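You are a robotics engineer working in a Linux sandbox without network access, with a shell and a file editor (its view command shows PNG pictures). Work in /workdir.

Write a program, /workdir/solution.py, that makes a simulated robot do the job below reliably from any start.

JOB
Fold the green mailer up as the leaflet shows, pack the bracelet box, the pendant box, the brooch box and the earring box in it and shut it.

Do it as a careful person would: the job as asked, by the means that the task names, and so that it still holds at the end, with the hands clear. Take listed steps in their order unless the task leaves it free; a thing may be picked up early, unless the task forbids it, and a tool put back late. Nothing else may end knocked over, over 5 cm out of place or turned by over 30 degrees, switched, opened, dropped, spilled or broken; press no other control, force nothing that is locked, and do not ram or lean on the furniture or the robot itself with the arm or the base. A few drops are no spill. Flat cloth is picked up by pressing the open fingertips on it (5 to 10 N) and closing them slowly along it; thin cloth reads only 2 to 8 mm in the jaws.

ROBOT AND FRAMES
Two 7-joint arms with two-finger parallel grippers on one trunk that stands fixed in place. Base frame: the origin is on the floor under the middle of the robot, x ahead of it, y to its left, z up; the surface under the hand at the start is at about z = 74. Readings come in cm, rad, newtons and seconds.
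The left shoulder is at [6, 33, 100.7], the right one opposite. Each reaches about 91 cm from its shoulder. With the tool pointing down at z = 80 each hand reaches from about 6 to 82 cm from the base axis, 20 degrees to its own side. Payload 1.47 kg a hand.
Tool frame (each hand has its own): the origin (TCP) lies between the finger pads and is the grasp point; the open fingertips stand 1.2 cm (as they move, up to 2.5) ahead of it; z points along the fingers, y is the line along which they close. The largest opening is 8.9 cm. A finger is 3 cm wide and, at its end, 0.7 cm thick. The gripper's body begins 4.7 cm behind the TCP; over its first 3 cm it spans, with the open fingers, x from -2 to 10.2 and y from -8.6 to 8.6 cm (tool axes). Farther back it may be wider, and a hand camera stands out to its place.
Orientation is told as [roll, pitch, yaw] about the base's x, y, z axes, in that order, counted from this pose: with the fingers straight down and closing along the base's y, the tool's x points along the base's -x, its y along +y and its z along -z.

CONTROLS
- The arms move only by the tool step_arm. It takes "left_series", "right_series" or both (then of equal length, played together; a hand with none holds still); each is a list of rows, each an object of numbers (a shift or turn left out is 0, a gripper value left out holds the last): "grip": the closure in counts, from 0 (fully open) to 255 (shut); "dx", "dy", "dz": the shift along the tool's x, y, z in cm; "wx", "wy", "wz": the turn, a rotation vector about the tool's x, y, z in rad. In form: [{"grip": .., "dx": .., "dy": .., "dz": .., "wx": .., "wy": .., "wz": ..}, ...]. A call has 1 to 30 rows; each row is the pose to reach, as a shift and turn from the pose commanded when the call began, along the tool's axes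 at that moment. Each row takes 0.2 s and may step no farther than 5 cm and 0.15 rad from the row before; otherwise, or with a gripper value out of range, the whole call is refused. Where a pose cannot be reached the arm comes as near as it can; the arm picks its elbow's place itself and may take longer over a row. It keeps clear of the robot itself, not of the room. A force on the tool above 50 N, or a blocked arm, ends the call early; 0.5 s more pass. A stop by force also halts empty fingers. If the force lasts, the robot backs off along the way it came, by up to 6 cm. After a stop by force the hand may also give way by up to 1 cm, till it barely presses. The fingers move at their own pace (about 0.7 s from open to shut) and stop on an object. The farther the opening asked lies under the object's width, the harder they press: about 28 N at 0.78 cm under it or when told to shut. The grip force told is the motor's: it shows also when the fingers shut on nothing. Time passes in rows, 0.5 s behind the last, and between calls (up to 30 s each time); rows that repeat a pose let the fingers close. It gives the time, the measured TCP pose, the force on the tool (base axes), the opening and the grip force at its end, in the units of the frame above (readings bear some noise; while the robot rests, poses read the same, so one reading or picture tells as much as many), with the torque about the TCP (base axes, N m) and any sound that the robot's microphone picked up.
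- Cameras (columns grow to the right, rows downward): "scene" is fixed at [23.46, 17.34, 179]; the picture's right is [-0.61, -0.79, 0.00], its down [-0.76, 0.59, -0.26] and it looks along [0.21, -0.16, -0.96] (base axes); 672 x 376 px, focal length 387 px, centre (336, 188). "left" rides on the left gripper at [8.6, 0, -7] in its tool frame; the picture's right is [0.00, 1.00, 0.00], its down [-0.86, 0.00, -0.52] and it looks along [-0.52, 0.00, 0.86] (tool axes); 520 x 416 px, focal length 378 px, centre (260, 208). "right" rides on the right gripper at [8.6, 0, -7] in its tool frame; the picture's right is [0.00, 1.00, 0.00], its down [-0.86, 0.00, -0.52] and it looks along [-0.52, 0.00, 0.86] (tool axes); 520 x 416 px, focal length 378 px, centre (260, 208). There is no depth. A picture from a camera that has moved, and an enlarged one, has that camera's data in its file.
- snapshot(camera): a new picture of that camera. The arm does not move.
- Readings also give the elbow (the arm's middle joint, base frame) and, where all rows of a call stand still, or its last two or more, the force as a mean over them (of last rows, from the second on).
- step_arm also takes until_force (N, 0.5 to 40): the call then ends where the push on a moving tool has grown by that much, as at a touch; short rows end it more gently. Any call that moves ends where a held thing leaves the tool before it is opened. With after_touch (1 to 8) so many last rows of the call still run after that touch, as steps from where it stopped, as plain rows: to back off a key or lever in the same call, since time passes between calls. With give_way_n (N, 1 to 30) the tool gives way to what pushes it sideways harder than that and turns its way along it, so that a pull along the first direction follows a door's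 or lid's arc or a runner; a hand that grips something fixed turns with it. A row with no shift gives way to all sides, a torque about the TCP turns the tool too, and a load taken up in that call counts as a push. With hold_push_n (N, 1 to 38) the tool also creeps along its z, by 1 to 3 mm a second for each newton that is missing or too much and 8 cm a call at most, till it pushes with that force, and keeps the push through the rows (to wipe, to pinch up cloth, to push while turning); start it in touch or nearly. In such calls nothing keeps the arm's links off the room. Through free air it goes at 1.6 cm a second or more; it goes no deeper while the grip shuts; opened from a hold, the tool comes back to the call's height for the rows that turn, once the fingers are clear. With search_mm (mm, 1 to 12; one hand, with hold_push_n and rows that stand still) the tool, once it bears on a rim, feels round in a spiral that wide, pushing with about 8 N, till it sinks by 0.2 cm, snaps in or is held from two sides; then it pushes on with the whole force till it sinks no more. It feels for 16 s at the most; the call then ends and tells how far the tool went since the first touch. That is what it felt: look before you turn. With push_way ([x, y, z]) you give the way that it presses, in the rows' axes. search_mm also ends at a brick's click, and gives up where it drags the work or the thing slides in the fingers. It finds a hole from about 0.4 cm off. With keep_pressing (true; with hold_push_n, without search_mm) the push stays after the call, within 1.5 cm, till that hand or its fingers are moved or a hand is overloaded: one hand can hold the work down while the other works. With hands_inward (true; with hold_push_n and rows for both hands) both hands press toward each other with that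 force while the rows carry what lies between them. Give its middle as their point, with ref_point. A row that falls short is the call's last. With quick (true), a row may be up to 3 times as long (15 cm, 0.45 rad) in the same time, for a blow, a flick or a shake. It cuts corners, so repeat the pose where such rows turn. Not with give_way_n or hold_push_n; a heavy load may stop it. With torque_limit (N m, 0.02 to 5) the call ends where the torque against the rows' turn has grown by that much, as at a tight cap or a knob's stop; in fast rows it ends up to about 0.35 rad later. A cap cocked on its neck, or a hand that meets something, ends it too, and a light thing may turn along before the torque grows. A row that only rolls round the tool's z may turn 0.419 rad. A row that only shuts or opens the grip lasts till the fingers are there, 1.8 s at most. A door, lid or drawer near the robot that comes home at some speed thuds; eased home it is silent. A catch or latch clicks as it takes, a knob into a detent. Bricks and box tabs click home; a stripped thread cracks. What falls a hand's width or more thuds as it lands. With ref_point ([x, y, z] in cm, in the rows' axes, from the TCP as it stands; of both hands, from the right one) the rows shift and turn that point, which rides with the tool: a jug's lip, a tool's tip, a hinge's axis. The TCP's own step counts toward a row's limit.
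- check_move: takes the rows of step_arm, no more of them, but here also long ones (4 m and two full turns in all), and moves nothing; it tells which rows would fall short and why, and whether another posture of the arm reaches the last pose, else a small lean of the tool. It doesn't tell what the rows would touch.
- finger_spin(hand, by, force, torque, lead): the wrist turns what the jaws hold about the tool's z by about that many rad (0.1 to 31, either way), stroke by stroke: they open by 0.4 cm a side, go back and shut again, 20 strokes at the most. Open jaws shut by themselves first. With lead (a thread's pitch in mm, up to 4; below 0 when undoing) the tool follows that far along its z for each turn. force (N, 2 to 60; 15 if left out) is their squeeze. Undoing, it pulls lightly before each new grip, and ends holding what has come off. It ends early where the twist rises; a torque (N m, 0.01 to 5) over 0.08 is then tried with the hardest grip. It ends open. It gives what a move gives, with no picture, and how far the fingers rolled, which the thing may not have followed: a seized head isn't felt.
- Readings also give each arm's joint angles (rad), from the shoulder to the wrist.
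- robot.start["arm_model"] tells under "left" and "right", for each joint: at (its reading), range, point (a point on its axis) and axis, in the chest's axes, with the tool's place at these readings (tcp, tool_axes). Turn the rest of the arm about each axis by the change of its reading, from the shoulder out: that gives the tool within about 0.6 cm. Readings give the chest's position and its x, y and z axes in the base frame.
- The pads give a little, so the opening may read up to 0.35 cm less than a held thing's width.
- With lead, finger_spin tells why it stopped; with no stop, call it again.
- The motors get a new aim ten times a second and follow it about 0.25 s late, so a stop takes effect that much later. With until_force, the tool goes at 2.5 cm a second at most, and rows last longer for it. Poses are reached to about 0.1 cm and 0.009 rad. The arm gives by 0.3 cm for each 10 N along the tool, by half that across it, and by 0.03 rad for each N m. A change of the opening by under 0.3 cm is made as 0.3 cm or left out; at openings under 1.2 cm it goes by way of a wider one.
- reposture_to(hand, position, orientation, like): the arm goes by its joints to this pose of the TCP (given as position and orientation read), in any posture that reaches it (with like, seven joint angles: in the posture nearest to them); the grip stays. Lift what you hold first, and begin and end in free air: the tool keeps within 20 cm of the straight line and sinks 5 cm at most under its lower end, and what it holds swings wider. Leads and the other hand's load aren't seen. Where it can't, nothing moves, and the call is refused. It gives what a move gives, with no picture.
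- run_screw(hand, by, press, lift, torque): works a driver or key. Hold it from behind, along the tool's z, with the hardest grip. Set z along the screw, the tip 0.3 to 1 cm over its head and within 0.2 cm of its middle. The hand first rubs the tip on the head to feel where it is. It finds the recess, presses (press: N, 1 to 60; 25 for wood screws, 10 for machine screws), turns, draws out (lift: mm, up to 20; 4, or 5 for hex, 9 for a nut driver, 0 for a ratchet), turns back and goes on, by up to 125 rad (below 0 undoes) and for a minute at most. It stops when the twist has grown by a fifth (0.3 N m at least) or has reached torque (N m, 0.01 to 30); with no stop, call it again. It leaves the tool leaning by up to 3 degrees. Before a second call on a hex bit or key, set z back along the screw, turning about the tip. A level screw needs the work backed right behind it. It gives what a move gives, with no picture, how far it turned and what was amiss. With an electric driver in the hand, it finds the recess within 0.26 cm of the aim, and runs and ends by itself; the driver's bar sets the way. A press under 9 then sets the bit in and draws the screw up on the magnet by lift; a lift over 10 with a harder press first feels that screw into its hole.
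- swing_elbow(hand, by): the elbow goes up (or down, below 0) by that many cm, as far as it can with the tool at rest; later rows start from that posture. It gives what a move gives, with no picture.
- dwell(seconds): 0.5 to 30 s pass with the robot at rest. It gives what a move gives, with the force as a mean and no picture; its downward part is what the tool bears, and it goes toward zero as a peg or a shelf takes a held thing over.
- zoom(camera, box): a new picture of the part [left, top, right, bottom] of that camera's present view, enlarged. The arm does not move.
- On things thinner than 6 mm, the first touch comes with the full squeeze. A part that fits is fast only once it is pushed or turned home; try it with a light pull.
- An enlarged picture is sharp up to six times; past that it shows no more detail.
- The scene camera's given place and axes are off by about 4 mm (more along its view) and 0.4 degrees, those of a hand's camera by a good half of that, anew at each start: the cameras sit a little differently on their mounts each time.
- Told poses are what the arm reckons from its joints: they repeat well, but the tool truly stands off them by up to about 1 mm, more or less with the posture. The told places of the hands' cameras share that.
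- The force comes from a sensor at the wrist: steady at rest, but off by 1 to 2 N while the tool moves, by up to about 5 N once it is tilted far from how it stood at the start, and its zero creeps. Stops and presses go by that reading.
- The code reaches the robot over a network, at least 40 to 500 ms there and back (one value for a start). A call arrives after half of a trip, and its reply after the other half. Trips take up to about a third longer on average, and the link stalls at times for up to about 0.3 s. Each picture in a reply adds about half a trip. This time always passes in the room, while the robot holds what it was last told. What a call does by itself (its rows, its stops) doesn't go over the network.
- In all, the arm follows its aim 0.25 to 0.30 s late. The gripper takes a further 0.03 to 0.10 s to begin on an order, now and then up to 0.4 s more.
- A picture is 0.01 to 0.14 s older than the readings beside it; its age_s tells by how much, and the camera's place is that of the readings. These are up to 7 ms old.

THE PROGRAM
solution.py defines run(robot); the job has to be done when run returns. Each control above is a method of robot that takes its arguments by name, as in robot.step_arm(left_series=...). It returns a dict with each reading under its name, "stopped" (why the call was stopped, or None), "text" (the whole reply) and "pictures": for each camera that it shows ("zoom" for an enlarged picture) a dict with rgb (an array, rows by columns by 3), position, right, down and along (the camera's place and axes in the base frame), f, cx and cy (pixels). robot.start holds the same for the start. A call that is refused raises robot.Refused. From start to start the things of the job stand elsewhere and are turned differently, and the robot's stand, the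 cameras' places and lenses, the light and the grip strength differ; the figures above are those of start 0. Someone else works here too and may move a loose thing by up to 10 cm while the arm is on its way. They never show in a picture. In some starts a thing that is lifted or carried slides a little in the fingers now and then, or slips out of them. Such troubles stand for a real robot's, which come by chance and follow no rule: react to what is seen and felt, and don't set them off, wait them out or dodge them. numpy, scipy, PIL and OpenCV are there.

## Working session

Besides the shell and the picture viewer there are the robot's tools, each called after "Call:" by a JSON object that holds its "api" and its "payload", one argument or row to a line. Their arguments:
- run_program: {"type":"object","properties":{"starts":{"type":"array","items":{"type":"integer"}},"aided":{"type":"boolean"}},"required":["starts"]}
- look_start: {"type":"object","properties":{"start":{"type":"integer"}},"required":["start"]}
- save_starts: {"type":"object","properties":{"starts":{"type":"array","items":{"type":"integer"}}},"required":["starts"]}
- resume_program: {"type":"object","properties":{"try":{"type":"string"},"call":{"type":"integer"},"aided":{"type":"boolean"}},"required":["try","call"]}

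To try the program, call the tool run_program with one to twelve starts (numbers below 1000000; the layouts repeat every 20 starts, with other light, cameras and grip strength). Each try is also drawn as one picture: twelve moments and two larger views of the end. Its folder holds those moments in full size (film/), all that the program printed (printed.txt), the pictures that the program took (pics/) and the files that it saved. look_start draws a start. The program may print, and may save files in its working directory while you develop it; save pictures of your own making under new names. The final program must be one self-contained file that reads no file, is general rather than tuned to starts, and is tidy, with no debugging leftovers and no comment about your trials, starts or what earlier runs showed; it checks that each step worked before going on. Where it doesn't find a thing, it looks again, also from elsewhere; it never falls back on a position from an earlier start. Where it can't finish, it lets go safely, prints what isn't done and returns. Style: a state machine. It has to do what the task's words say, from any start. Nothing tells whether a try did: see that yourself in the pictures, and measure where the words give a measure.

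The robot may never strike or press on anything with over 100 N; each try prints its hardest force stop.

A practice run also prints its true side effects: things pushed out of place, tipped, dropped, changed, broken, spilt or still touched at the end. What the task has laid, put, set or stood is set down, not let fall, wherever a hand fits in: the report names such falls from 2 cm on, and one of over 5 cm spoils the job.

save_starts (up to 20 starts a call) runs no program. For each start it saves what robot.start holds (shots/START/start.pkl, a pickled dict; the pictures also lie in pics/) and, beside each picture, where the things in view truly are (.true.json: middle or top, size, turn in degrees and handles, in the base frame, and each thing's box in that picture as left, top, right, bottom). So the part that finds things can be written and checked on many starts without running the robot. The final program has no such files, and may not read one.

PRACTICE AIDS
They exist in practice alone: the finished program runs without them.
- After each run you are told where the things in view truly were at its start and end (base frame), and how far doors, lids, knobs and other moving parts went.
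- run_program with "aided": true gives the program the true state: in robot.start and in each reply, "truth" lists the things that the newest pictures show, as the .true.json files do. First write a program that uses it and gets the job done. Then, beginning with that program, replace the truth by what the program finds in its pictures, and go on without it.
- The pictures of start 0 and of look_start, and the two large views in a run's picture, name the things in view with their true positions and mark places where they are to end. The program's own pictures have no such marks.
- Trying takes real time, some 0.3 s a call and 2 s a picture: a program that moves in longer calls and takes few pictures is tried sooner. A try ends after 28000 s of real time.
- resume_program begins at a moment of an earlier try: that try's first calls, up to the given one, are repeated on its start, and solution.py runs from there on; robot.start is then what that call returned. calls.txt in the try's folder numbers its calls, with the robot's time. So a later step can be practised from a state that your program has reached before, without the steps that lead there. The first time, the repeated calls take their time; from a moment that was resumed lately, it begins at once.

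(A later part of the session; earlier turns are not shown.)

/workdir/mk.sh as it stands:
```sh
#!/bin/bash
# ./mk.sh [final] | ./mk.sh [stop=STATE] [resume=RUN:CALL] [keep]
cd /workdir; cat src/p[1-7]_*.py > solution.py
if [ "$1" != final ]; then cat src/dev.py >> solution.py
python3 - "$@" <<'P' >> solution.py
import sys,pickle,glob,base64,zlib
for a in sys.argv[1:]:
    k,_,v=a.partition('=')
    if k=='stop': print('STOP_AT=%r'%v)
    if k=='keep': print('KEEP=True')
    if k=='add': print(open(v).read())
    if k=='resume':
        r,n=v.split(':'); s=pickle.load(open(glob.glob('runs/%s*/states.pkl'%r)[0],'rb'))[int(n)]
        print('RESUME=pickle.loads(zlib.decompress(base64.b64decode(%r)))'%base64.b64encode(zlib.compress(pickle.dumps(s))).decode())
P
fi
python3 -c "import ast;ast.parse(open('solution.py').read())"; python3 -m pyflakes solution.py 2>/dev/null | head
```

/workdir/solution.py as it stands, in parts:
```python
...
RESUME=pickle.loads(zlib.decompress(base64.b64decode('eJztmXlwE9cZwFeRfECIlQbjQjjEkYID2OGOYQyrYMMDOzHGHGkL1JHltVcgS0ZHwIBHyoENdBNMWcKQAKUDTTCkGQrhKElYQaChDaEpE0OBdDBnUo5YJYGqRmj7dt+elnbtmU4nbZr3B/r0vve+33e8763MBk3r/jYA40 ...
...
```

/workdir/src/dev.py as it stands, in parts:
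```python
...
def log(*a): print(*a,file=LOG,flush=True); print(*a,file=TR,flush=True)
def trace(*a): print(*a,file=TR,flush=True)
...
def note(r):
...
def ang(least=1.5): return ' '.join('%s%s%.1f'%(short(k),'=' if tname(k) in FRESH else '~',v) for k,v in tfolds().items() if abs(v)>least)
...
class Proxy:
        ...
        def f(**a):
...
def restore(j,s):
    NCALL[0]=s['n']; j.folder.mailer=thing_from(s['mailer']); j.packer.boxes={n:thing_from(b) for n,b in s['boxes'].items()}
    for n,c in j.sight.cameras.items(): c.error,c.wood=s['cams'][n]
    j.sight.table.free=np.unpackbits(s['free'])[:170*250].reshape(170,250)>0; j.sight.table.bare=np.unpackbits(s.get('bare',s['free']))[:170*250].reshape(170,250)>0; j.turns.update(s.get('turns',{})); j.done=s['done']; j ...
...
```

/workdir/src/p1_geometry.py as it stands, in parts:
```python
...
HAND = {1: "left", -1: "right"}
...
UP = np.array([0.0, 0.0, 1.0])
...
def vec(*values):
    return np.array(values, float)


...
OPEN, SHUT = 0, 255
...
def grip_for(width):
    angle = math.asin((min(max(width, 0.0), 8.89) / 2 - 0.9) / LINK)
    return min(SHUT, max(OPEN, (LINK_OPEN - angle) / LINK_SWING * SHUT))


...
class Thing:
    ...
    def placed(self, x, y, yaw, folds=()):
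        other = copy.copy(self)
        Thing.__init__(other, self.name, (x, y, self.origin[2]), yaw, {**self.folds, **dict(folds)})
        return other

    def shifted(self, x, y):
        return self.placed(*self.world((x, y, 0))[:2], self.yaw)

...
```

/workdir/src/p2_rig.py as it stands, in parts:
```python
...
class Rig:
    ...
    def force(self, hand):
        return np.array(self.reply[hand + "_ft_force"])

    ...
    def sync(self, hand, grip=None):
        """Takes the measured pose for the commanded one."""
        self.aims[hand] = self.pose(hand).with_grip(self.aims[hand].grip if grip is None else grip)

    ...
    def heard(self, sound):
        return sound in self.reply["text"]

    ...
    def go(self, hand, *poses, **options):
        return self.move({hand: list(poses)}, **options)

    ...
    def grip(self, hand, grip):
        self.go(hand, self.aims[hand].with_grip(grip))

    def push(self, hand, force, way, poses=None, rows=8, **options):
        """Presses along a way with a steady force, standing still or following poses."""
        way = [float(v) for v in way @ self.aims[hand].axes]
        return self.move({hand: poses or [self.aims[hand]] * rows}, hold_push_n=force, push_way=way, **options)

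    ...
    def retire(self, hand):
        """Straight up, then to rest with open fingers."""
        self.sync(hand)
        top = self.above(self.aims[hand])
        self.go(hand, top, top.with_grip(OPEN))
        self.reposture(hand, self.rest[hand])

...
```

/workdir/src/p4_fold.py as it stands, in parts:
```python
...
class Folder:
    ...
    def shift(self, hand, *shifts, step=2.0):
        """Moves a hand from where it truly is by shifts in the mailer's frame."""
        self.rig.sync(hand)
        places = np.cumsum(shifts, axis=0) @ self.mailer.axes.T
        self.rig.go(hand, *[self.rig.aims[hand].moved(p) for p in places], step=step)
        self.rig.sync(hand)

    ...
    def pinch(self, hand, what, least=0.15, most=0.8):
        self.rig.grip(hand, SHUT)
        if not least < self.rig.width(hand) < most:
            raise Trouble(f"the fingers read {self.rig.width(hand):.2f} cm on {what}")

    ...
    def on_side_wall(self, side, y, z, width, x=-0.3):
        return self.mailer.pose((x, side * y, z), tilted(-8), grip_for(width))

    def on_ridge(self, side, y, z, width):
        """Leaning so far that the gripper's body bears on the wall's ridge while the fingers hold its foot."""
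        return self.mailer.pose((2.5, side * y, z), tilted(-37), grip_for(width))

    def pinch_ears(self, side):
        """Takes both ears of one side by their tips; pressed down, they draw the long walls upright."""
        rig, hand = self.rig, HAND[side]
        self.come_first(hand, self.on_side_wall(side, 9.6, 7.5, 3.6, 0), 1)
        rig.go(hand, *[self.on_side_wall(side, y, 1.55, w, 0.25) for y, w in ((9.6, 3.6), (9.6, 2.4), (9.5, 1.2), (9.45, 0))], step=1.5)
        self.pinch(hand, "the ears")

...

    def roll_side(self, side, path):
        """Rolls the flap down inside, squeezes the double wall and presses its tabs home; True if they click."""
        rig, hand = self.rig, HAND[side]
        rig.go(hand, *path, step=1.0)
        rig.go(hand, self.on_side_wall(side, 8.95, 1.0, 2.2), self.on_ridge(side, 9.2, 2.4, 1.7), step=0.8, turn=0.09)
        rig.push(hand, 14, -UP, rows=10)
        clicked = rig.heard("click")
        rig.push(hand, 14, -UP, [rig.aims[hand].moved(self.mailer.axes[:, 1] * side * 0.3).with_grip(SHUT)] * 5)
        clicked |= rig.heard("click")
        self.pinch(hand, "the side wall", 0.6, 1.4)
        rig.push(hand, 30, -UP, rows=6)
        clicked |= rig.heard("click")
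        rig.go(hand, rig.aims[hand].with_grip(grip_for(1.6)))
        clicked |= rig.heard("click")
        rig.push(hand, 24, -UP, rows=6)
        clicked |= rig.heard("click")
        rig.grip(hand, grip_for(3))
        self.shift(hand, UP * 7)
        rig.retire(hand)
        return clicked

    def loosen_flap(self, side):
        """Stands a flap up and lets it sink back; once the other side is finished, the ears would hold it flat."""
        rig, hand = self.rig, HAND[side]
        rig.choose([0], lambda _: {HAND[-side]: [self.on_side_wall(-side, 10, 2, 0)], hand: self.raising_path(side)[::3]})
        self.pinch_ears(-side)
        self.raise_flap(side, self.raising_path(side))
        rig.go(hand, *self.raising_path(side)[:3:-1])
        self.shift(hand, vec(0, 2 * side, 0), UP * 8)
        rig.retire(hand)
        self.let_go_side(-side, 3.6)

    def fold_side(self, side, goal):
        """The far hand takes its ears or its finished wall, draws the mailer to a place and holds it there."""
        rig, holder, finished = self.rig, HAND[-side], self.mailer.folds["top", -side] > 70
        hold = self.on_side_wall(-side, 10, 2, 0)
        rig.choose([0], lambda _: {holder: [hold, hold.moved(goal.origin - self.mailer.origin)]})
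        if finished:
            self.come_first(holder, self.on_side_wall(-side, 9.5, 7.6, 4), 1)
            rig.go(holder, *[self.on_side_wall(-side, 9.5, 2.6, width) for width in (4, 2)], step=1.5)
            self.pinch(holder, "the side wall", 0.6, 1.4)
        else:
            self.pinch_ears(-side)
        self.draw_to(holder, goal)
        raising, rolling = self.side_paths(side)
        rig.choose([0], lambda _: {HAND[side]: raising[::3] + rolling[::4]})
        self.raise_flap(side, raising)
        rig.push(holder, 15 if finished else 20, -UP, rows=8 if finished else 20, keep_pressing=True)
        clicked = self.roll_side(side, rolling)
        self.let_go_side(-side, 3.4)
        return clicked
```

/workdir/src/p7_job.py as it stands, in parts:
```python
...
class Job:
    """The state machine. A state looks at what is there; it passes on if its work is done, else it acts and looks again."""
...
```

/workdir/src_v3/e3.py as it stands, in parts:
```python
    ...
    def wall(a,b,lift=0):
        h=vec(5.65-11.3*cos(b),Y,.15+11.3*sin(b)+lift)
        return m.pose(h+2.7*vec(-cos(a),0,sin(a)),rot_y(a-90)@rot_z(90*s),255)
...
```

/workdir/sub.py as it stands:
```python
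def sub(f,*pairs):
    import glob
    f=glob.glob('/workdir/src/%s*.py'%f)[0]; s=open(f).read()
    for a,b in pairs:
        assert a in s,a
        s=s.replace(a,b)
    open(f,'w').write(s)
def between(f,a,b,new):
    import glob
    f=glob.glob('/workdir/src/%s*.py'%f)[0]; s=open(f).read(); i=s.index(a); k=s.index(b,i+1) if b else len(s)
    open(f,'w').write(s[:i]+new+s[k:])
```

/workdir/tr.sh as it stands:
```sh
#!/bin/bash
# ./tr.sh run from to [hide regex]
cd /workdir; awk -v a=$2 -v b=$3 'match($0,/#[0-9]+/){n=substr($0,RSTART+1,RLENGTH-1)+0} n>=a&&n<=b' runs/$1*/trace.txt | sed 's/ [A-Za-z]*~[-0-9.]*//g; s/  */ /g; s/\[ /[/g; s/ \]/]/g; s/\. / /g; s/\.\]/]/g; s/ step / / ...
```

```bash
cd /workdir && ./tr.sh 067_start4 270 300 '[LR][fb]e|lid|tu|[LR]w' | cut -c1-200 | head -34; echo; ./tr.sh 068_start4 272 300 '[LR][fb]e|lid|tu|[LR]w' | cut -c1-200 | head -30; grep -n "class Mailer" -B45 -A60 src/p1_geometry.py | sed -n 1,130p
```

```text
 #271 r 8 [0.3 -9.51 1.65] F [-1.6 -0.4 2.5] w0.27 | [0.09 0.03 0.2] 0 fr=82.8 ba=84.1 Ro=30.3
 #272 r 1 [0.3 -9.49 1.65] F [-1.1 -0 2.4] w0.27 | [0.09 0.03 0.2] 0 fr=82.9 ba=84.1 Ro=30.3
 #273 r 1 [0.35 -9.33 1.65] F [-1.6 -1 3.4] w0.31 | [0.09 0.13 0.1] 0 fr=82.9 ba=84.2 Ro=30.3
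 marks 0.5
 #274 repo l 0 [-0.43 10.7 25.91] F [-0.3 0.9 -0.6] w8.89 | [0.1 0 0.2] 0 fr=83.1 ba=84.3 Ro=30.3
 #275 l 8 [-0.39 12.21 8.42] F [-0.6 0.9 -0.2] w8.89 | [0.1 0 0.2] 0 fr=83.1 ba=84.2 Lo=47.3 Lt=51.2 Li=60.0 Ro=30.3
 #276 l 2 [-0.47 12.14 5.49] F [-0.2 0.8 -0.3] w8.89 | [0.1 0 0.2] 0 fr=83.1 ba=84.2 Lo=46.3 Lt=51.4 Li=60.3 Ro=30.3
 #277 l 9 [-0.57 6.01 7.01] F [-0.7 2.2 -0.9] w8.89 | [0.1 0 0.2] 0 fr=83.1 ba=84.3 Lo=87.0 Lt=51.4 Li=60.2 Ro=30.3
 #278 r 20 [0.43 -9.45 0.92] F [-6.3 -2.8 19.3] w0.31 hold_=20 | [0.1 0 0.2] 0 fr=91.1 ba=91.7 Lo=87.0 Lt=51.1 Li=60.2 Ro=30.3
 #279 l 10 [-0.36 8.66 0.98] F [-0.8 0.1 0.1] w2.73 | [0.3 -0.4 0.1] 0 fr=91.7 ba=91.7 Lo=90.0 Lt=68.4 Li=97.9 Ro=30.3
 #280 l 4 [-0.38 9.49 0.98] F [0.1 -2.5 -0.4] w0.94 | [0.3 0 0.2] 0 fr=91.7 ba=91.7 Lo=90.0 Lt=69.1 Li=110.9 Ro=30.3
 #281 l 1 [-0.33 9.53 0.98] F [-0.1 -0.6 -0.1] w0.94 | [0.3 0.1 0.2] 0 fr=91.7 ba=91.7 Lo=90.0 Lt=69.1 Li=110.9 Ro=30.3
 #282 l 6 [-0.3 9.52 0.82] F [-6.7 7.4 17.2] w0.94 hold_=18 | [0.3 0.1 0.1] 0 fr=91.7 ba=91.7 Lo=90.0 Lt=69.3 Li=110.8 Ro=30.3
 #283 l 1 [-0.32 9.51 0.84] F [-0.6 0.5 -0.1] w2.73 | [0.3 0.1 0.1] 0 fr=91.7 ba=91.7 Lo=89.5 Lt=69.2 Li=101.3 Ro=30.3
 #284 l 7 [-0.31 9.35 6.57] F [-1 1.4 5.4] w0.00 | [0.3 0.1 0.1] 0 fr=91.7 ba=91.7 li=-1.7 Lo=89.2 Lt=70.1 Li=95.9 Ro=30.3
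 #285 l 8 [-0.31 9.32 6.51] F [-6.4 7.4 20.8] w0.00 hold_=21 | [0.3 0.1 0.1] 0 fr=91.7 ba=91.7 li=-1.7 Lo=89.1 Lt=73.9 Li=88.8 Ro=30.3
 #286 l 2 [-0.51 9.9 7.27] F [-0.4 0.6 -0.3] w0.00 | [0.3 0.1 0.2] 0 fr=91.7 ba=91.7 li=-1.7 Lo=89.1 Lt=73.5 Li=87.8 Ro=30.3
 #287 l 6 [-0.66 9.9 25.84] F [-0.7 0.9 -0.5] w8.89 | [0.3 0.1 0.2] 0 fr=91.5 ba=91.5 Ro=30.3
 #288 repo l 0 [-2 41.03 27.8] F [-0.2 0.6 -1] w8.89 | [0.3 0.1 0.1] 0 fr=91.5 ba=91.5 Li=82.4 Ro=30.3
 #289 r 1 [0.59 -9.23 0.44] F [-0.6 1.5 11.5] w3.20 | [0.2 -0.1 0.1] 1 fr=85.5 ba=88.9 Ro=14.7
 #290 r 4 [0.35 -9.47 7.86] F [-0.9 0.4 0.2] w3.08 | [0.1 -0.2 0.1] 0 fr=84.2 ba=85.6 Ro=26.4
 #291 r 6 [0.26 -9.43 25.81] F [-0.9 0.3 0.3] w8.89 | [0.1 -0.2 0.1] 0 fr=84.2 ba=85.6 Ro=26.4
 #292 repo r 0 [-1.95 -17 27.73] F [-0.9 0.3 0.3] w8.89 | [0.1 -0.2 0.1] 0 fr=84.2 ba=85.6 Ro=26.4
LEFT_WALL #292 t630
 seen [44.1 -12.3 -0.1] L0.95 err [0 -0.1 -0.1] ba 85(86) fr 85(84) Lo 53 Lt 58 Li 69 Ro 22(26)
 truth fr=84.2 ba=85.6 Ro=26.4
 marks 1.2
 #296 repo r 0 [-0.5 -10.03 25.86] F [-1 0.3 0.4] w8.89 | [-0.01 0.1 0.1] 0 fr=84.2 ba=85.6 Ro=26.4
 #297 r 7 [-0.02 -9.53 8.4] F [-1.1 0.3 0.5] w3.28 | [-0.01 0.1 0.1] 0 fr=84.2 ba=85.6 Ro=26.4
 #300 r 8 [0.24 -9.37 1.53] F [-1.1 0.1 0.6] w0.31 | [0.09 0.1 0.2] 0 fr=83.4 ba=83.9 Ro=26.6

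 #272 r 1 [0.27 -9.48 1.6] F [-0.8 0.1 0.2] w0.27 | [0.1 0.06 0.2] 0 fr=82.8 ba=83.7 Ro=30.3
 #273 r 1 [0.32 -9.18 1.61] F [-0.7 -0.4 0.9] w0.27 | [0.1 0.36 0.2] 0 fr=82.8 ba=83.7 Ro=30.3
 marks 0.4
 #274 repo l 0 [-0.44 10.74 25.9] F [-0.6 1.1 -0.2] w8.89 | [0.1 0.1 0.2] 0 fr=82.8 ba=83.7 Ro=30.3
 #275 l 8 [-0.48 12.25 8.4] F [-0.1 0.6 -0.3] w8.89 | [0.1 0.1 0.2] 0 fr=83.1 ba=83.7 Lo=47.8 Lt=51.2 Li=60.0 Ro=30.3
 #276 l 2 [-0.46 12.17 5.45] F [-0.2 0.8 -0.4] w8.89 | [0.1 0.1 0.2] 0 fr=83.1 ba=83.7 Lo=46.0 Lt=51.4 Li=60.3 Ro=30.3
 #277 l 9 [-0.57 6.06 7.04] F [-0.5 2.5 -1.1] w8.89 | [0.1 0 0.2] 0 fr=83.1 ba=83.7 Lo=86.9 Lt=51.4 Li=60.2 Ro=30.3
 #278 r 20 [0.46 -9.4 0.86] F [-7.2 -2.1 19.9] w0.31 hold_=20 | [0.2 0 0.2] 0 fr=91.1 ba=91.7 Lo=87.5 Lt=51.2 Li=60.2 Ro=30.3
 #279 l 10 [-0.33 8.67 0.99] F [-0.9 -0.3 -0.1] w2.73 | [0.3 -0.2 0.1] 0 fr=91.7 ba=91.7 Lo=90.3 Lt=65.2 Li=99.3 Ro=30.4
 #280 l 7 [2.52 9.22 2.49] F [-1.8 1.1 0.2] w1.52 | [0.9 0 0.1] -3 fr=91.7 ba=91.7 Lo=90.2 Lt=66.8 Li=106.6 Ro=30.4
 #281 l 10 [2.53 9.18 2.3] F [-3.6 5.8 14] w1.56 hold_=14 | [0.9 0 0.1] -3 fr=91.7 ba=91.7 Lo=90.1 Lt=67.9 Li=105.0 Ro=30.4
 #282 l 5 [2.52 9.39 2.27] F [-2.2 3.7 12.5] w1.05 hold_=14 | [0.9 0 0.1] -3 fr=91.7 ba=91.7 Lo=90.0 Lt=68.2 Li=111.8 Ro=30.4
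 #283 l 1 [2.52 9.39 2.27] F [-2.2 4.4 14.1] w1.05 | [0.9 0 0.1] -3 fr=91.7 ba=91.7 Lo=90.0 Lt=68.3 Li=111.7 Ro=30.4
 #284 l 6 [2.51 9.38 2.23] F [-7.2 9.8 30.5] w1.05 hold_=30 | [0.9 0 0.1] -3 fr=91.7 ba=91.7 Lo=90.0 Lt=68.8 Li=111.2 Ro=30.4
 #285 l 1 [2.49 9.37 2.16] F [-7 9.5 27.1] w1.40 | [0.9 0 0.1] -3 fr=91.7 ba=91.7 Lo=89.9 Lt=69.4 Li=109.3 Ro=30.4
 #286 l 6 [2.52 9.4 2.19] F [-5.7 8.2 23.9] w1.40 hold_=24 | [0.9 0 0.1] -3 fr=91.7 ba=91.7 Lo=89.9 Lt=69.6 Li=109.1 Ro=30.4
 #287 l 1 [2.48 9.46 2.3] F [-0.6 0.1 -0.3] w2.73 | [0.9 0.1 0.2] -2 fr=91.7 ba=91.7 Lo=89.4 Lt=69.7 Li=99.3 Ro=30.4
 #288 l 4 [2.31 9.38 7.99] F [-0.2 0.9 -0.5] w2.69 | [0.8 0.1 0.2] -2 fr=91.7 ba=91.7 li=-1.7 Lo=89.2 Lt=69.7 Li=96.4 Ro=30.4
 #289 l 6 [1.58 9.37 26.06] F [-0.4 0.8 -0.6] w8.89 | [0.8 0.1 0.2] -2 fr=91.5 ba=91.5 Ro=30.4
 #290 repo l 0 [-1.93 41.01 27.84] F [-0.2 0.8 -0.5] w8.89 | [0.8 0.1 0.2] -2 fr=91.5 ba=91.5 Li=86.5 Ro=30.4
 #291 r 1 [0.73 -9.24 0.4] F [1.1 1.3 10.3] w3.20 | [0.7 -0.1 0.1] -2 fr=85.4 ba=89.1 Ro=13.8
 #292 r 4 [0.42 -9.38 7.76] F [-0.8 0.6 0.4] w3.08 | [0.6 -0.1 0.1] -2 fr=84.2 ba=85.2 Ro=25.6
 #293 r 6 [0.23 -9.47 25.73] F [-1 0.3 0.4] w8.85 | [0.6 -0.1 0.1] -2 fr=84.2 ba=85.2 Ro=25.6
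 #294 repo r 0 [-2 -17.02 27.83] F [-0.7 0.4 0.3] w8.85 | [0.6 -0.1 0.1] -2 fr=84.2 ba=85.2 Ro=25.6
LEFT_WALL #294 t634
 seen [44.6 -12.2 -2.2] L0.95 err [-0 -0.1 -0.2] ba 84(85) fr 85(84) Lo 52 Lt 56 Li 61 Ro 21(26)
 truth fr=84.2 ba=85.2 Ro=25.6
 marks 1.2
 #298 repo r 0 [-0.49 -10.03 25.78] F [-0.8 0.5 0.3] w8.85 | [0.01 0.11 0.1] 0 fr=84.2 ba=85.2 Ro=25.6
 #299 r 7 [-0.01 -9.58 8.41] F [-0.9 0.5 0.6] w3.24 | [0.01 0.11 0.1] 0 fr=84.2 ba=85.2 Ro=25.6
351-    contour = rim.astype(np.float32)
352-    points += [(x, y) for x in np.arange(rim[:, 0].min(), rim[:, 0].max(), 1.3 * pitch)
353-               for y in np.arange(rim[:, 1].min(), rim[:, 1].max(), 1.3 * pitch)
354-               if cv2.pointPolygonTest(contour, (x, y), True) > 0.3]
355-    return np.column_stack([np.array(points), np.zeros(len(points))])
356-
357-
358-PANEL_GRIDS = {name: panel_grid(panel[3]) for name, panel in PANELS.items()}
359-
360-
361-class Thing:
362-    """Something that lies level, with a frame of its own."""
363-
364-    def __init__(self, name, origin, yaw, folds):
365-        self.name, self.origin, self.yaw, self.axes, self.folds = name, vec(*origin), yaw, rot_z(yaw), folds
366-
367-    def placed(self, x, y, yaw, folds=()):
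368-        other = copy.copy(self)
369-        Thing.__init__(other, self.name, (x, y, self.origin[2]), yaw, {**self.folds, **dict(folds)})
370-        return other
371-
372-    def shifted(self, x, y):
373-        return self.placed(*self.world((x, y, 0))[:2], self.yaw)
374-
375-    def towards(self, other, part):
376-        x, y, _ = self.origin + (other.origin - self.origin) * part
377-        return self.placed(x, y, self.yaw + (other.yaw - self.yaw) * part)
378-
379-    def world(self, local):
380-        return self.origin + np.asarray(local, float) @ self.axes.T
381-
382-    def local(self, world):
383-        return (np.asarray(world, float) - self.origin) @ self.axes
384-
385-    def block(self, size, height):
386-        """The top and the sides of a block that stands on the origin."""
387-        low, high = (self.world([(*size / 2 * corner, z) for corner in ((1, 1), (-1, 1), (-1, -1), (1, -1))]) for z in (0, height))
388-        return [(rim, np.zeros(3)) for rim in (high, *[np.array([low[i - 1], low[i], high[i], high[i - 1]]) for i in range(4)])]
389-
390-    def pose(self, place, turn, grip, feature=None):
391-        """The hand, turned from straight down, with a point of it (its tip) at a place in this frame."""
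392-        axes = self.axes @ turn @ TOOL_DOWN
393-        return Pose(self.world(place) - axes @ (pad_edge(grip, 0) if feature is None else feature), axes, grip)
394-
395-
396:class Mailer(Thing):
397-    """Where the mailer lies and how far each crease is folded (degrees).
398-
399-    Its own frame: x from the base's middle toward the lid, y to the left, z up from the table.
400-    """
401-
402-    height = CARD
403-
404-    def __init__(self, x, y, yaw):
405-        super().__init__("mailer", (x, y, TABLE), yaw, dict.fromkeys(PANELS, 0.0))
406-
407-    def folded(self, folds):
408-        return self.placed(*self.origin[:2], self.yaw, folds)
409-
410-    def placing(self, name):
411-        """Turn and shift that take a panel's flat coordinates (z from mid-card) to the mailer's frame."""
412-        parent, point, axis, _ = PANELS[name]
413-        turn, shift = self.placing(parent) if parent else (np.eye(3), UP * CARD / 2)
414-        own, point = turn_about((*axis, 0), math.radians(self.folds[name])), vec(*point, 0)
415-        return turn @ own, shift + turn @ (point - own @ point)
416-
417-    def on(self, name, flat):
418-        turn, shift = self.placing(name)
419-        return np.asarray(flat, float) @ turn.T + shift
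420-
421-    def points(self, without=()):
422-        return self.world(np.vstack([self.on(n, PANEL_GRIDS[n]) for n in PANELS if n not in without]))
423-
424-    def sheets(self):
425-        """The rim of each panel, with half its thickness as a vector."""
426-        sheets = []
427-        for name, (_, _, _, outline) in PANELS.items():
428-            turn, shift = self.placing(name)
429-            rim = self.world(np.array(outline) @ turn[:, :2].T + shift)
430-            sheets.append((rim, self.axes @ turn[:, 2] * CARD / 2))
431-        return sheets
432-
433-
434-BOX_SIZES = {"bracelet box": (11.0, 4.0), "pendant box": (6.2, 4.4), "brooch box": (5.2, 4.2), "earring box": (4.4, 4.4)}
435-
436-
437-class Box(Thing):
438-    """A jewellery box; its origin is the middle of its underside and its x runs along its length."""
439-
440-    height = 1.7
441-
442-    def __init__(self, name, origin=(0, 0, TABLE), yaw=0.0):
443-        super().__init__(name, origin, yaw, {})
444-        self.size = vec(*BOX_SIZES[name])
445-
446-    def sheets(self):
447-        return self.block(self.size, self.height)
```

```bash
cd /workdir && cat > x_exp.py <<'E'
def exp_setup(robot,n):
    note(robot.start); j=Job(Proxy(robot)); JOB.append(j); restore(j,RESUME); NCALL[0]=n
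    j.folder.mailer=j.folder.mailer.placed(*j.bench.shifted(0,-12).origin[:2],0)
    return j
def run(robot):
    j=exp_setup(robot,251); f=j.folder; rig=j.rig; hand='left'; side=1
    rig.go(hand,f.on_side_wall(side,8.95,0.8,2.2),f.on_side_wall(side,9.3,0.9,1.5),step=0.5)
    for y in np.arange(9.38,10.1,0.07):
        rig.go(hand,f.on_side_wall(side,y,0.9,1.5))
        if abs(rig.force(hand)[1])>22: break
    for y in np.arange(y-0.07,9.3,-0.07):
        rig.go(hand,f.on_side_wall(side,y,0.9,1.5))
    rig.grip(hand,grip_for(3))
    log('END',ang())
E
./mk.sh resume=066_start4:235 add=x_exp.py; sed -n 248,254p runs/066_start4/calls.txt | cut -c1-150
```

```text
248 513.2 s step_arm
249 517.9 s step_arm
250 523.8 s step_arm
251 525.9 s step_arm
252 527.5 s step_arm
253 528.3 s step_arm
254 529.9 s step_arm
```

Call:
{"api": "resume_program", "payload": {
  "try": "runs/066_start4",
  "call": 251,
  "aided": true
}}

```text
start 4: the program ran to its end; ended at 548 s after 24 calls; force stops 0; side effects: mailer is still touched; mailer right front ear is still touched; mailer right back ear is still touched; mailer right side is still touched; picture: runs/069_start4/film.png
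truly, at the start (base frame, cm): green mailer middle [31.3, -7.6, 74.1], turned -98.0 degrees; bracelet box middle [55.4, 17.9, 74.8], turned -92.0 degrees; green mailer inside top [31.7, -7.6, 74.3], turned -98.0 degrees; pendant box middle [39.9, -31.6, 74.8], turned -60.0 degrees; brooch box middle [49.7, -42.8, 74.8], turned -119.0 degrees; earring box middle [41.6, 22.4, 74.8], turned 85.0 degrees; green mailer left lid wing middle [49.8, 0.8, 74.1], turned to 0.0 degrees (shut 90.0, open 0.0); green mailer left back ear middle [41.3, 3.1, 74.1], turned to 0.0 degrees (shut 90.0, open 0.0); green mailer left inner wall middle [34.0, 11.6, 74.1], turned to 0.0 degrees (shut 90.0, open 0.0); green mailer right lid wing middle [46.7, -20.7, 74.1], turned to 0.0 degrees (shut 90.0, open 0.0); green mailer left wall top middle [33.5, 8.4, 74.1], turned to 0.0 degrees (shut 90.0, open 0.0); green mailer left outer wall middle [33.1, 5.1, 74.1], turned to -0.0 degrees (shut 90.0, open 0.0); green mailer right back ear middle [38.0, -20.6, 74.1], turned to 0.0 degrees (shut 90.0, open 0.0); green mailer tuck flap middle [56.2, -11.1, 74.1], turned to -0.0 degrees (shut 90.0, open 0.0); green mailer lid middle [48.2, -9.9, 74.1], turned to -0.0 degrees (shut 90.0, open 0.0); green mailer back wall middle [39.8, -8.8, 74.1], turned to -0.0 degrees (shut 90.0, open 0.0)
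truly, at the end (base frame, cm): green mailer middle [44.2, -11.9, 74.1], turned -90.0 degrees; bracelet box middle [64.6, 21.2, 74.8], turned -92.0 degrees; green mailer inside top [44.6, -11.9, 74.3], turned -90.0 degrees; earring box middle [41.5, 32.1, 74.8], turned 85.0 degrees; green mailer right front ear middle [41.1, -21.3, 76.9], turned to 91.6 degrees (shut 90.0, open 0.0); green mailer right back ear middle [47.3, -21.3, 76.9], turned to 91.4 degrees (shut 90.0, open 0.0); green mailer right outer wall middle [44.2, -24.3, 75.5], turned to 26.9 degrees (shut 90.0, open 0.0); green mailer left back ear middle [47.2, -2.3, 76.9], turned to 89.5 degrees (shut 90.0, open 0.0); green mailer right wall top middle [44.2, -27.3, 77.0], turned to 1.1 degrees (shut 90.0, open 0.0); green mailer right inner wall middle [44.3, -30.1, 78.6], turned to 1.2 degrees (shut 90.0, open 0.0); green mailer left lid wing middle [49.5, -1.0, 85.6], turned to -0.8 degrees (shut 90.0, open 0.0); green mailer front wall middle [38.6, -11.9, 77.1], turned to 91.5 degrees (shut 90.0, open 0.0); green mailer back wall middle [49.7, -11.8, 77.1], turned to 91.1 degrees (shut 90.0, open 0.0); green mailer lid middle [49.6, -11.8, 85.5], turned to 0.2 degrees (shut 90.0, open 0.0); green mailer tuck flap middle [49.3, -11.8, 93.6], turned to 1.1 degrees (shut 90.0, open 0.0); mailer leaflet middle [76.0, -10.5, 87.3], turned -85.0 degrees
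truly, parts that move: green mailer left lid wing turns from 90 (shut) to 0 (open) degrees: 0 at the start, -0.8 to 0.3 on the way, -0.8 at the end; green mailer left back ear turns from 90 (shut) to 0 (open) degrees: 0 at the start, -36.9 to 143.3 on the way, 89.5 at the end; green mailer left inner wall turns from 90 (shut) to 0 (open) degrees: 0 at the start, 0 to 110.5 on the way, 107.4 at the end; green mailer right lid wing turns from 90 (shut) to 0 (open) degrees: 0 at the start, 0 to 0.1 on the way, 0.1 at the end; green mailer left wall top turns from 90 (shut) to 0 (open) degrees: 0 at the start, 0 to 97.7 on the way, 69.6 at the end; green mailer left outer wall turns from 90 (shut) to 0 (open) degrees: -0 at the start, -0 to 90 on the way, 89.7 at the end; green mailer right back ear turns from 90 (shut) to 0 (open) degrees: 0 at the start, -36.9 to 144.5 on the way, 91.4 at the end; green mailer tuck flap turns from 90 (shut) to 0 (open) degrees: -0 at the start, -0 to 2.3 on the way, 1.1 at the end
```

```bash
cd /workdir && sed 's/ [A-Za-z]*~[-0-9.]*//g; s/  */ /g; s/\[ /[/g; s/ \]/]/g' runs/069*/trace.txt | cut -c1-200; sed -n 322,349p src/p1_geometry.py
```

```text
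 #252 step l 3 [-0.3 8.96 1.09] F [0.8 -5.8 6.1] w1.87 | [0.1 -0.1 0.1] 0 fr=91.1 ba=91.1 Lfe=89.5 Lbe=89.5 Lo=89.1 Lt=77.3 Li=92.5 Rfe=91.9 Rbe=91.8 Ro=26.9
 #253 step l 1 [-0.3 9. 1.1] F [-0.7 -5. 7.5] w1.79 | [0.1 -0.1 0.1] 0 fr=91.1 ba=91.1 Lfe=89.5 Lbe=89.5 Lo=89.1 Lt=76.0 Li=94.6 Rfe=91.9 Rbe=91.8 Ro=26.9
 #254 step l 1 [-0.31 9.04 1.1] F [0.3 -7. 6.7] w1.72 | [0.1 -0.1 0.1] 0 fr=91.1 ba=91.1 Lfe=89.5 Lbe=89.5 Lo=89.2 Lt=74.6 Li=96.9 Rfe=91.9 Rbe=91.8 Ro=26.9
 #255 step l 1 [-0.32 9.09 1.1] F [0.1 -7.2 6.7] w1.68 | [0.1 0. 0.1] 0 fr=91.1 ba=91.1 Lfe=89.5 Lbe=89.5 Lo=89.3 Lt=73.5 Li=98.7 Rfe=91.9 Rbe=91.8 Ro=26.9
 #256 step l 1 [-0.29 9.2 1.1] F [0.1 -7.2 6.4] w1.48 | [0.1 0. 0.1] 0 fr=91.1 ba=91.1 Lfe=89.5 Lbe=89.5 Lo=89.5 Lt=71.2 Li=102.8 Rfe=91.8 Rbe=91.7 Ro=26.9
 #257 step l 1 [-0.32 9.26 1.11] F [0. -7.8 4.5] w1.44 | [0.1 0. 0.1] 0 fr=91.7 ba=91.1 Lfe=89.5 Lbe=89.5 Lo=89.5 Lt=70.9 Li=103.5 Rfe=91.8 Rbe=91.7 Ro=26.9
 #258 step l 1 [-0.33 9.31 1.11] F [0.1 -7.9 4.3] w1.40 | [0.1 0. 0.1] 0 fr=91.7 ba=91.1 Lfe=89.5 Lbe=89.5 Lo=89.5 Lt=70.7 Li=104.0 Rfe=91.8 Rbe=91.7 Ro=26.9
 #259 step l 1 [-0.32 9.35 1.09] F [0.2 -8.6 3.8] w1.36 | [0.2 0.1 0.1] 0 fr=91.7 ba=91.1 Lfe=89.5 Lbe=89.5 Lo=89.6 Lt=70.5 Li=104.4 Rfe=91.8 Rbe=91.6 Ro=26.9
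 #260 step l 1 [-0.36 9.41 1.07] F [0.6 -2.1 -0.3] w1.33 | [0.1 0.1 0.1] 0 fr=91.7 ba=91.1 Lfe=89.5 Lbe=89.5 Lo=89.7 Lt=69.7 Li=106.1 Rfe=91.7 Rbe=91.5 Ro=26.9
 STOP #260 stopped in row 1 (left hand): the held thing left the tool; the commanded pose is now the 
 #261 step l 1 [-0.38 9.49 1.09] F [0.3 -7.4 1.] w1.33 | [0.1 0.1 0.1] 0 fr=91.7 ba=91.1 Lfe=89.5 Lbe=89.5 Lo=89.7 Lt=69.6 Li=106.6 Rfe=91.7 Rbe=91.5 Ro=26.9
 #262 step l 1 [-0.37 9.65 1.07] F [-0.1 -6.4 1.3] w1.33 | [0.1 0.1 0.1] 0 fr=91.7 ba=91.1 Lfe=89.5 Lbe=89.5 Lo=89.8 Lt=69.5 Li=108.6 Rfe=91.7 Rbe=91.5 Ro=26.9
 #263 step l 1 [-0.37 9.69 1.07] F [0. -5.9 1.6] w1.33 | [0.1 0.1 0.1] 0 fr=91.7 ba=91.1 Lfe=89.5 Lbe=89.5 Lo=89.9 Lt=69.3 Li=109.3 Rfe=91.6 Rbe=91.5 Ro=26.9
 #264 step l 1 [-0.39 9.7 1.06] F [-0.2 -5.7 1.6] w1.33 | [0.1 0.1 0.1] 0 fr=91.7 ba=91.1 Lfe=89.5 Lbe=89.5 Lo=89.9 Lt=69.2 Li=109.6 Rfe=91.6 Rbe=91.5 Ro=26.9
 #265 step l 1 [-0.37 9.79 1.01] F [0.3 -3.6 0.6] w1.29 | [0.1 0.1 0.1] 0 fr=91.7 ba=91.1 Lfe=89.6 Lbe=89.6 Lo=90.0 Lt=69.5 Li=110.5 Rfe=91.6 Rbe=91.5 Ro=26.9
 #266 step l 1 [-0.36 9.76 1.] F [-0.4 -2. 1.3] w1.25 | [0.1 0.1 0.1] 0 fr=91.7 ba=91.1 Lfe=89.6 Lbe=89.6 Lo=90.0 Lt=69.5 Li=110.5 Rfe=91.6 Rbe=91.5 Ro=26.9
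 #267 step l 1 [-0.37 9.76 0.97] F [-0.7 -2. 1.2] w1.25 | [0.1 0.1 0.1] 0 fr=91.7 ba=91.1 Lfe=89.6 Lbe=89.6 Lo=90.0 Lt=69.5 Li=110.5 Rfe=91.6 Rbe=91.4 Ro=26.9
 #268 step l 1 [-0.35 9.78 0.88] F [-1.5 -1. -0.2] w1.25 | [0.1 0.1 0.1] 0 fr=91.7 ba=91.1 Lfe=89.6 Lbe=89.6 Lo=90.0 Lt=69.5 Li=110.5 Rfe=91.6 Rbe=91.4 Ro=26.9
 #269 step l 1 [-0.24 9.71 0.91] F [-1.2 -0.1 -0.2] w1.21 | [0.2 0.1 0.1] 0 fr=91.7 ba=91.1 Lfe=89.6 Lbe=89.6 Lo=90.0 Lt=69.3 Li=110.3 Rfe=91.6 Rbe=91.4 Ro=26.9
 #270 step l 1 [-0.24 9.71 0.91] F [-0.3 -0.2 -0.9] w1.21 | [0.1 0.1 0.2] 0 fr=91.7 ba=91.1 Lfe=89.6 Lbe=89.6 Lo=90.0 Lt=69.3 Li=110.1 Rfe=91.6 Rbe=91.4 Ro=26.9
 #271 step l 1 [-0.25 9.61 0.92] F [-0.7 1.1 -0.3] w1.21 | [0.1 0.1 0.1] 0 fr=91.7 ba=91.1 Lfe=89.6 Lbe=89.5 Lo=89.9 Lt=69.2 Li=109.6 Rfe=91.6 Rbe=91.4 Ro=26.9
 #272 step l 1 [-0.23 9.49 0.94] F [-0.7 0.5 -1.] w1.25 | [0.1 0.1 0.1] 0 fr=91.7 ba=91.1 Lfe=89.5 Lbe=89.5 Lo=89.8 Lt=69.4 Li=107.7 Rfe=91.6 Rbe=91.4 Ro=26.9
 #273 step l 1 [-0.23 9.49 0.93] F [-0.7 0.5 -0.7] w1.25 | [0.2 0.1 0.2] 0 fr=91.7 ba=91.1 Lfe=89.5 Lbe=89.5 Lo=89.8 Lt=69.5 Li=107.5 Rfe=91.6 Rbe=91.4 Ro=26.9
 #274 step l 1 [-0.23 9.47 0.93] F [-0.8 2.6 -0.5] w1.25 | [0.2 0.1 0.1] 0 fr=91.7 ba=91.1 Lfe=89.5 Lbe=89.5 Lo=89.8 Lt=69.6 Li=107.5 Rfe=91.6 Rbe=91.4 Ro=26.9
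 #275 step l 1 [-0.3 9.39 0.9] F [-0.3 0.7 -0.7] w2.73 | [0.2 0.1 0.1] 0 fr=91.7 ba=91.1 Lfe=89.5 Lbe=89.5 Lo=89.7 Lt=69.6 Li=107.4 Rfe=91.6 Rbe=91.4 Ro=26.9
END fr=91.7 ba=91.1 Lfe=89.5 Lbe=89.5 Lo=89.7 Lt=69.6 Li=107.4 Rfe=91.6 Rbe=91.4 Ro=26.9
    tuck = [(22.5, 8.24)] + [(25.57 + 2.3 * sin(a), 5.94 + 2.3 * cos(a)) for a in (0, 22, 45, 68, 90)]
    panels = {
        "base": (None, (WALL_X, 0), (0, 1), mirrored([(-WALL_X, WALL_Y), (WALL_X, WALL_Y)])),
        "front": ("base", (-WALL_X, 0), (0, 1), mirrored(notch + [(-11.57, 9.55), (-WALL_X, 9.55)])),
        "back": ("base", (WALL_X, 0), (0, -1), mirrored([(WALL_X, 9.55), (11.54, 9.55)])),
        "lid": ("back", (11.54, 0), (0, -1), mirrored([(11.54, 8.77), (22.5, 8.77)])),
        "tuck": ("lid", (22.5, 0), (0, -1), mirrored(tuck)),
    }
    for s in (1, -1):
        for name, parent, crease, outline in (
                ("front ear", "front", 9.49, [(-x, y) for x, y in ear]),
                ("back ear", "back", 9.49, ear),
                ("wing", "lid", 8.72, wing),
                ("outer", "base", WALL_Y, [(-5.8, WALL_Y), (-5.8, 15.73), (5.8, 15.73), (5.8, WALL_Y)]),
                ("top", ("outer", s), 15.73, [(-5.35, 15.73), (-5.35, 16.4), (5.35, 16.4), (5.35, 15.73)]),
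                ("inner", ("top", s), 16.4, [(-5.33, 16.4), (-5.07, 22.1), (5.07, 22.1), (5.33, 16.4)])):
            panels[name, s] = (parent, (0, s * crease), (s, 0), [(x, s * y) for x, y in outline])
    return panels


PANELS = blank_panels()
EARS = [(ear, side) for side in (1, -1) for ear in ("front ear", "back ear")]


def panel_grid(outline, pitch=0.9):
    """Points all over a flat panel, its rim included."""
    rim = np.array(outline, float)
    points = [a + (b - a) * t for a, b in zip(rim, np.roll(rim, -1, 0))
```

```bash
cd /workdir && tail -14 runs/069*/calls.txt | head -6; cat > x_exp.py <<'E'
def exp_setup(robot,n):
    note(robot.start); j=Job(Proxy(robot)); JOB.append(j); restore(j,RESUME); NCALL[0]=n
    j.folder.mailer=j.folder.mailer.placed(*j.bench.shifted(0,-12).origin[:2],0)
    return j
def run(robot):
    j=exp_setup(robot,266); f=j.folder; rig=j.rig; hand='left'; side=1
    rig.sync('right',SHUT)
    for k in range(9):
        rig.shift('right',UP*0.12)
    rig.sync(hand,grip_for(1.5))
    rig.shift(hand,vec(0,0.1,0))
    rig.shift(hand,vec(0,0.1,-0.3))
    rig.grip(hand,SHUT)
    rig.push(hand,15,-UP)
    rig.push(hand,30,-UP)
    rig.grip(hand,grip_for(3))
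    log('END',ang())
E
./mk.sh resume=066_start4:235 add=x_exp.py
```

```text
262 536.6 s step_arm
263 537.5 s step_arm
264 538.4 s step_arm
265 539.3 s step_arm
266 540.2 s step_arm
267 541.1 s step_arm
```

Call:
{"api": "resume_program", "payload": {
  "try": "runs/069_start4",
  "call": 266,
  "aided": true
}}

```text
start 4: the program ran to its end; ended at 558 s after 15 calls; force stops 0; side effects: mailer is still touched; mailer right front ear is still touched; mailer right back ear is still touched; mailer right side is still touched; picture: runs/070_start4/film.png
truly, at the start (base frame, cm): green mailer middle [31.3, -7.6, 74.1], turned -98.0 degrees; bracelet box middle [55.4, 17.9, 74.8], turned -92.0 degrees; green mailer inside top [31.7, -7.6, 74.3], turned -98.0 degrees; pendant box middle [39.9, -31.6, 74.8], turned -60.0 degrees; brooch box middle [49.7, -42.8, 74.8], turned -119.0 degrees; earring box middle [41.6, 22.4, 74.8], turned 85.0 degrees; green mailer left lid wing middle [49.8, 0.8, 74.1], turned to 0.0 degrees (shut 90.0, open 0.0); green mailer left back ear middle [41.3, 3.1, 74.1], turned to 0.0 degrees (shut 90.0, open 0.0); green mailer left inner wall middle [34.0, 11.6, 74.1], turned to 0.0 degrees (shut 90.0, open 0.0); green mailer right lid wing middle [46.7, -20.7, 74.1], turned to 0.0 degrees (shut 90.0, open 0.0); green mailer left wall top middle [33.5, 8.4, 74.1], turned to 0.0 degrees (shut 90.0, open 0.0); green mailer left outer wall middle [33.1, 5.1, 74.1], turned to -0.0 degrees (shut 90.0, open 0.0); green mailer right back ear middle [38.0, -20.6, 74.1], turned to 0.0 degrees (shut 90.0, open 0.0); green mailer tuck flap middle [56.2, -11.1, 74.1], turned to -0.0 degrees (shut 90.0, open 0.0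); green mailer lid middle [48.2, -9.9, 74.1], turned to -0.0 degrees (shut 90.0, open 0.0); green mailer back wall middle [39.8, -8.8, 74.1], turned to -0.0 degrees (shut 90.0, open 0.0)
truly, at the end (base frame, cm): green mailer middle [44.1, -12.0, 74.3], turned -90.0 degrees; bracelet box middle [64.6, 21.2, 74.8], turned -92.0 degrees; green mailer inside top [44.5, -12.0, 74.5], turned -90.0 degrees; earring box middle [41.5, 32.1, 74.8], turned 85.0 degrees; green mailer left outer wall middle [44.1, -2.1, 77.2], turned to 89.6 degrees (shut 90.0, open 0.0); green mailer left inner wall middle [44.1, -2.8, 77.4], turned to 99.5 degrees (shut 90.0, open 0.0); green mailer left front ear middle [41.0, -2.5, 77.1], turned to 89.5 degrees (shut 90.0, open 0.0); green mailer right front ear middle [40.9, -21.5, 77.2], turned to 89.9 degrees (shut 90.0, open 0.0); green mailer left wall top middle [44.1, -2.4, 80.2], turned to 79.7 degrees (shut 90.0, open 0.0); green mailer right back ear middle [47.1, -21.5, 77.2], turned to 89.9 degrees (shut 90.0, open 0.0); green mailer right outer wall middle [44.0, -24.6, 75.5], turned to 21.8 degrees (shut 90.0, open 0.0); green mailer right wall top middle [43.9, -27.6, 76.8], turned to 1.1 degrees (shut 90.0, open 0.0); green mailer right inner wall middle [43.9, -30.6, 78.1], turned to 1.2 degrees (shut 90.0, open 0.0); green mailer front wall middle [38.4, -11.9, 77.2], turned to 90.6 degrees (shut 90.0, open 0.0); green mailer left lid wing middle [49.7, -1.1, 85.8], turned to -0.8 degrees (shut 90.0, open 0.0); green mailer back wall middle [49.7, -12.0, 77.3], turned to 90.4 degrees (shut 90.0, open 0.0)
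truly, parts that move: green mailer left lid wing turns from 90 (shut) to 0 (open) degrees: 0 at the start, -0.8 to 0 on the way, -0.8 at the end; green mailer left back ear turns from 90 (shut) to 0 (open) degrees: 0 at the start, 0 to 0 on the way, 0 at the end; green mailer left inner wall turns from 90 (shut) to 0 (open) degrees: 0 at the start, 0 to 110.5 on the way, 99.5 at the end; green mailer right lid wing turns from 90 (shut) to 0 (open) degrees: 0 at the start, 0 to 0 on the way, 0 at the end; green mailer left wall top turns from 90 (shut) to 0 (open) degrees: 0 at the start, 0 to 97.7 on the way, 79.7 at the end; green mailer left outer wall turns from 90 (shut) to 0 (open) degrees: -0 at the start, -0 to 90.2 on the way, 89.6 at the end; green mailer right back ear turns from 90 (shut) to 0 (open) degrees: 0 at the start, 0 to 92 on the way, 89.9 at the end; green mailer tuck flap turns from 90 (shut) to 0 (open) degrees: -0 at the start, -0 to -0 on the way, -0 at the end
```

```bash
cd /workdir && cat > tt.sh <<'E'
#!/bin/bash
# ./tt.sh [hide regex] : whole trace of the newest run
cd /workdir; d=runs/$(ls runs|tail -1); sed 's/ [A-Za-z]*~[-0-9.]*//g; s/  */ /g; s/\[ /[/g; s/ \]/]/g; s/\. / /g; s/\.\]/]/g; s/ step / /' $d/trace.txt | sed -E "s/ (${1:-zzz})=[-0-9.]*//g" | cut -c1-200
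E
chmod +x tt.sh; ./tt.sh 'R[fb]e|Ro'
```

```text
 #267 r 1 [0.39 -9.22 0.46] F [-2.3 1 15.1] w0.31 | [0.1 0.1 0.1] 0 fr=91.4 ba=91.0 Lfe=89.6 Lo=90.0 Lt=69.5 Li=110.5
 #268 r 1 [0.4 -9.22 0.47] F [-1.4 1.5 12.6] w0.31 | [0.1 0.1 0.1] 0 fr=91.4 ba=91.0 Lfe=89.6 Lo=90.0 Lt=69.5 Li=110.5
 #269 r 1 [0.4 -9.22 0.48] F [0.6 2.4 7.6] w0.31 | [0.1 0.1 0.1] 0 fr=91.4 ba=91.0 Lfe=89.6 Lo=90.0 Lt=69.5 Li=110.5
 #270 r 1 [0.37 -9.23 0.48] F [1.5 2.7 6.6] w0.31 | [0.1 0.1 0.2] 0 fr=91.4 ba=91.0 Lfe=89.6 Lo=90.0 Lt=69.5 Li=110.5
 #271 r 1 [0.34 -9.23 0.47] F [1 2.8 4] w0.31 | [0.1 0.1 0.1] 0 fr=91.3 ba=90.9 Lfe=89.6 Lo=90.0 Lt=70.0 Li=110.1
 #272 r 1 [0.26 -9.28 0.49] F [0.9 3.2 2.6] w0.31 | [0.1 0.1 0.2] 0 fr=91.2 ba=90.9 Lfe=89.5 Lo=89.9 Lt=72.6 Li=107.5
 #273 r 1 [0.21 -9.28 0.49] F [0.2 3.1 0.9] w0.31 | [0 0.1 0.1] 0 fr=91.1 ba=90.8 Lfe=89.5 Lo=89.9 Lt=73.4 Li=106.8
 #274 r 1 [0.09 -9.32 0.57] F [0 3.3 -0.5] w0.31 | [0 0.1 0.2] 0 fr=91.0 ba=90.7 Lfe=89.5 Lo=89.9 Lt=73.8 Li=106.4
 #275 r 1 [0.1 -9.36 0.68] F [0 3.5 -1.2] w0.31 | [0 0.1 0.2] 0 fr=91.0 ba=90.7 Lfe=89.5 Lo=89.9 Lt=73.9 Li=106.2
 #276 l 1 [-0.39 9.8 0.94] F [-1 -2.7 -0.1] w1.29 | [0 0.1 0.3] 0 fr=91.0 ba=90.7 Lfe=89.5 Lo=89.9 Lt=74.0 Li=106.1
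 #277 l 1 [-0.36 9.81 0.76] F [-0.5 -3.7 2.5] w1.29 | [0 0.1 0.2] -1 fr=90.9 ba=90.6 Lfe=89.5 Lo=89.8 Lt=76.9 Li=103.4
 #278 l 1 [-0.4 9.77 0.73] F [-1 -4.6 1.8] w0.94 | [0 0.3 0.2] 0 fr=90.9 ba=90.6 Lfe=89.6 Lo=90.0 Lt=76.8 Li=103.5
 #279 l 8 [-0.37 9.69 0.72] F [-3.7 -1.1 13.6] w0.94 hold_=15 | [0 0.2 0.2] -1 fr=90.8 ba=90.5 Lfe=89.6 Lo=90.0 Lt=77.4 Li=102.9
 #280 l 8 [-0.34 9.63 0.65] F [-6.6 6 30.2] w0.94 hold_=30 | [0 0.2 0.2] -1 fr=90.7 ba=90.4 Lfe=89.7 Lo=90.2 Lt=79.7 Li=100.7
 #280 heard: click, click
 #281 l 1 [-0.35 9.52 0.68] F [-0.5 0.5 0] w2.73 | [0.1 0 0.3] 0 fr=90.6 ba=90.4 Lfe=89.5 Lo=89.6 Lt=79.7 Li=99.5
END fr=90.6 ba=90.4 Lfe=89.5 Lo=89.6 Lt=79.7 Li=99.5
```

```bash
cd /workdir && cat > ed.py <<'E'
from sub import *
between('p4','    def on_ridge(','    def pinch_ears(','')
between('p4','    def roll_side(','    def loosen_flap(','''    def lock_side(self, side):
        """Squeezes the double wall at its foot, drags it down and presses on its ridge; True if the tabs click."""
        rig, hand = self.rig, HAND[side]
        rig.go(hand, *[self.on_side_wall(side, *row) for row in ((8.95, 0.9, 2.2), (9.3, 1.0, 1.5), (9.5, 1.15, 0), (9.5, 1.2, 0))], step=0.5)
        clicked = rig.heard("click")
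        self.pinch(hand, "the side wall", 0.6, 1.4)
        rig.push(hand, 28, -UP)
        clicked |= rig.heard("click")
        rig.grip(hand, grip_for(3))
        clicked |= rig.heard("click")
        rig.go(hand, *[self.on_side_wall(side, 9.5, z, width) for z, width in ((7.6, 3), (7.6, 0), (7.1, 0))], step=1.5)
        rig.push(hand, 21, -UP)
        clicked |= rig.heard("click")
        rig.go(hand, self.on_side_wall(side, 9.5, 7.8, 0), step=1)
        rig.retire(hand)
        return clicked

''')
sub('p4',('''        rig.push(holder, 15 if finished else 20, -UP, rows=8 if finished else 20, keep_pressing=True)
        clicked = self.roll_side(side, rolling)
''','''        force = 15 if finished else 20
        rig.push(holder, force, -UP, rows=8 if finished else 20, keep_pressing=True)
        rig.go(HAND[side], *rolling, step=1.0)
        rig.shift(holder, UP * 0.04 * force)  # Ears that are pressed down make the long walls jam the inner wall.
        clicked = self.lock_side(side)
'''))
E
python3 ed.py; ./mk.sh resume=066_start4:235 stop=pack
```

```text
(no output)
```

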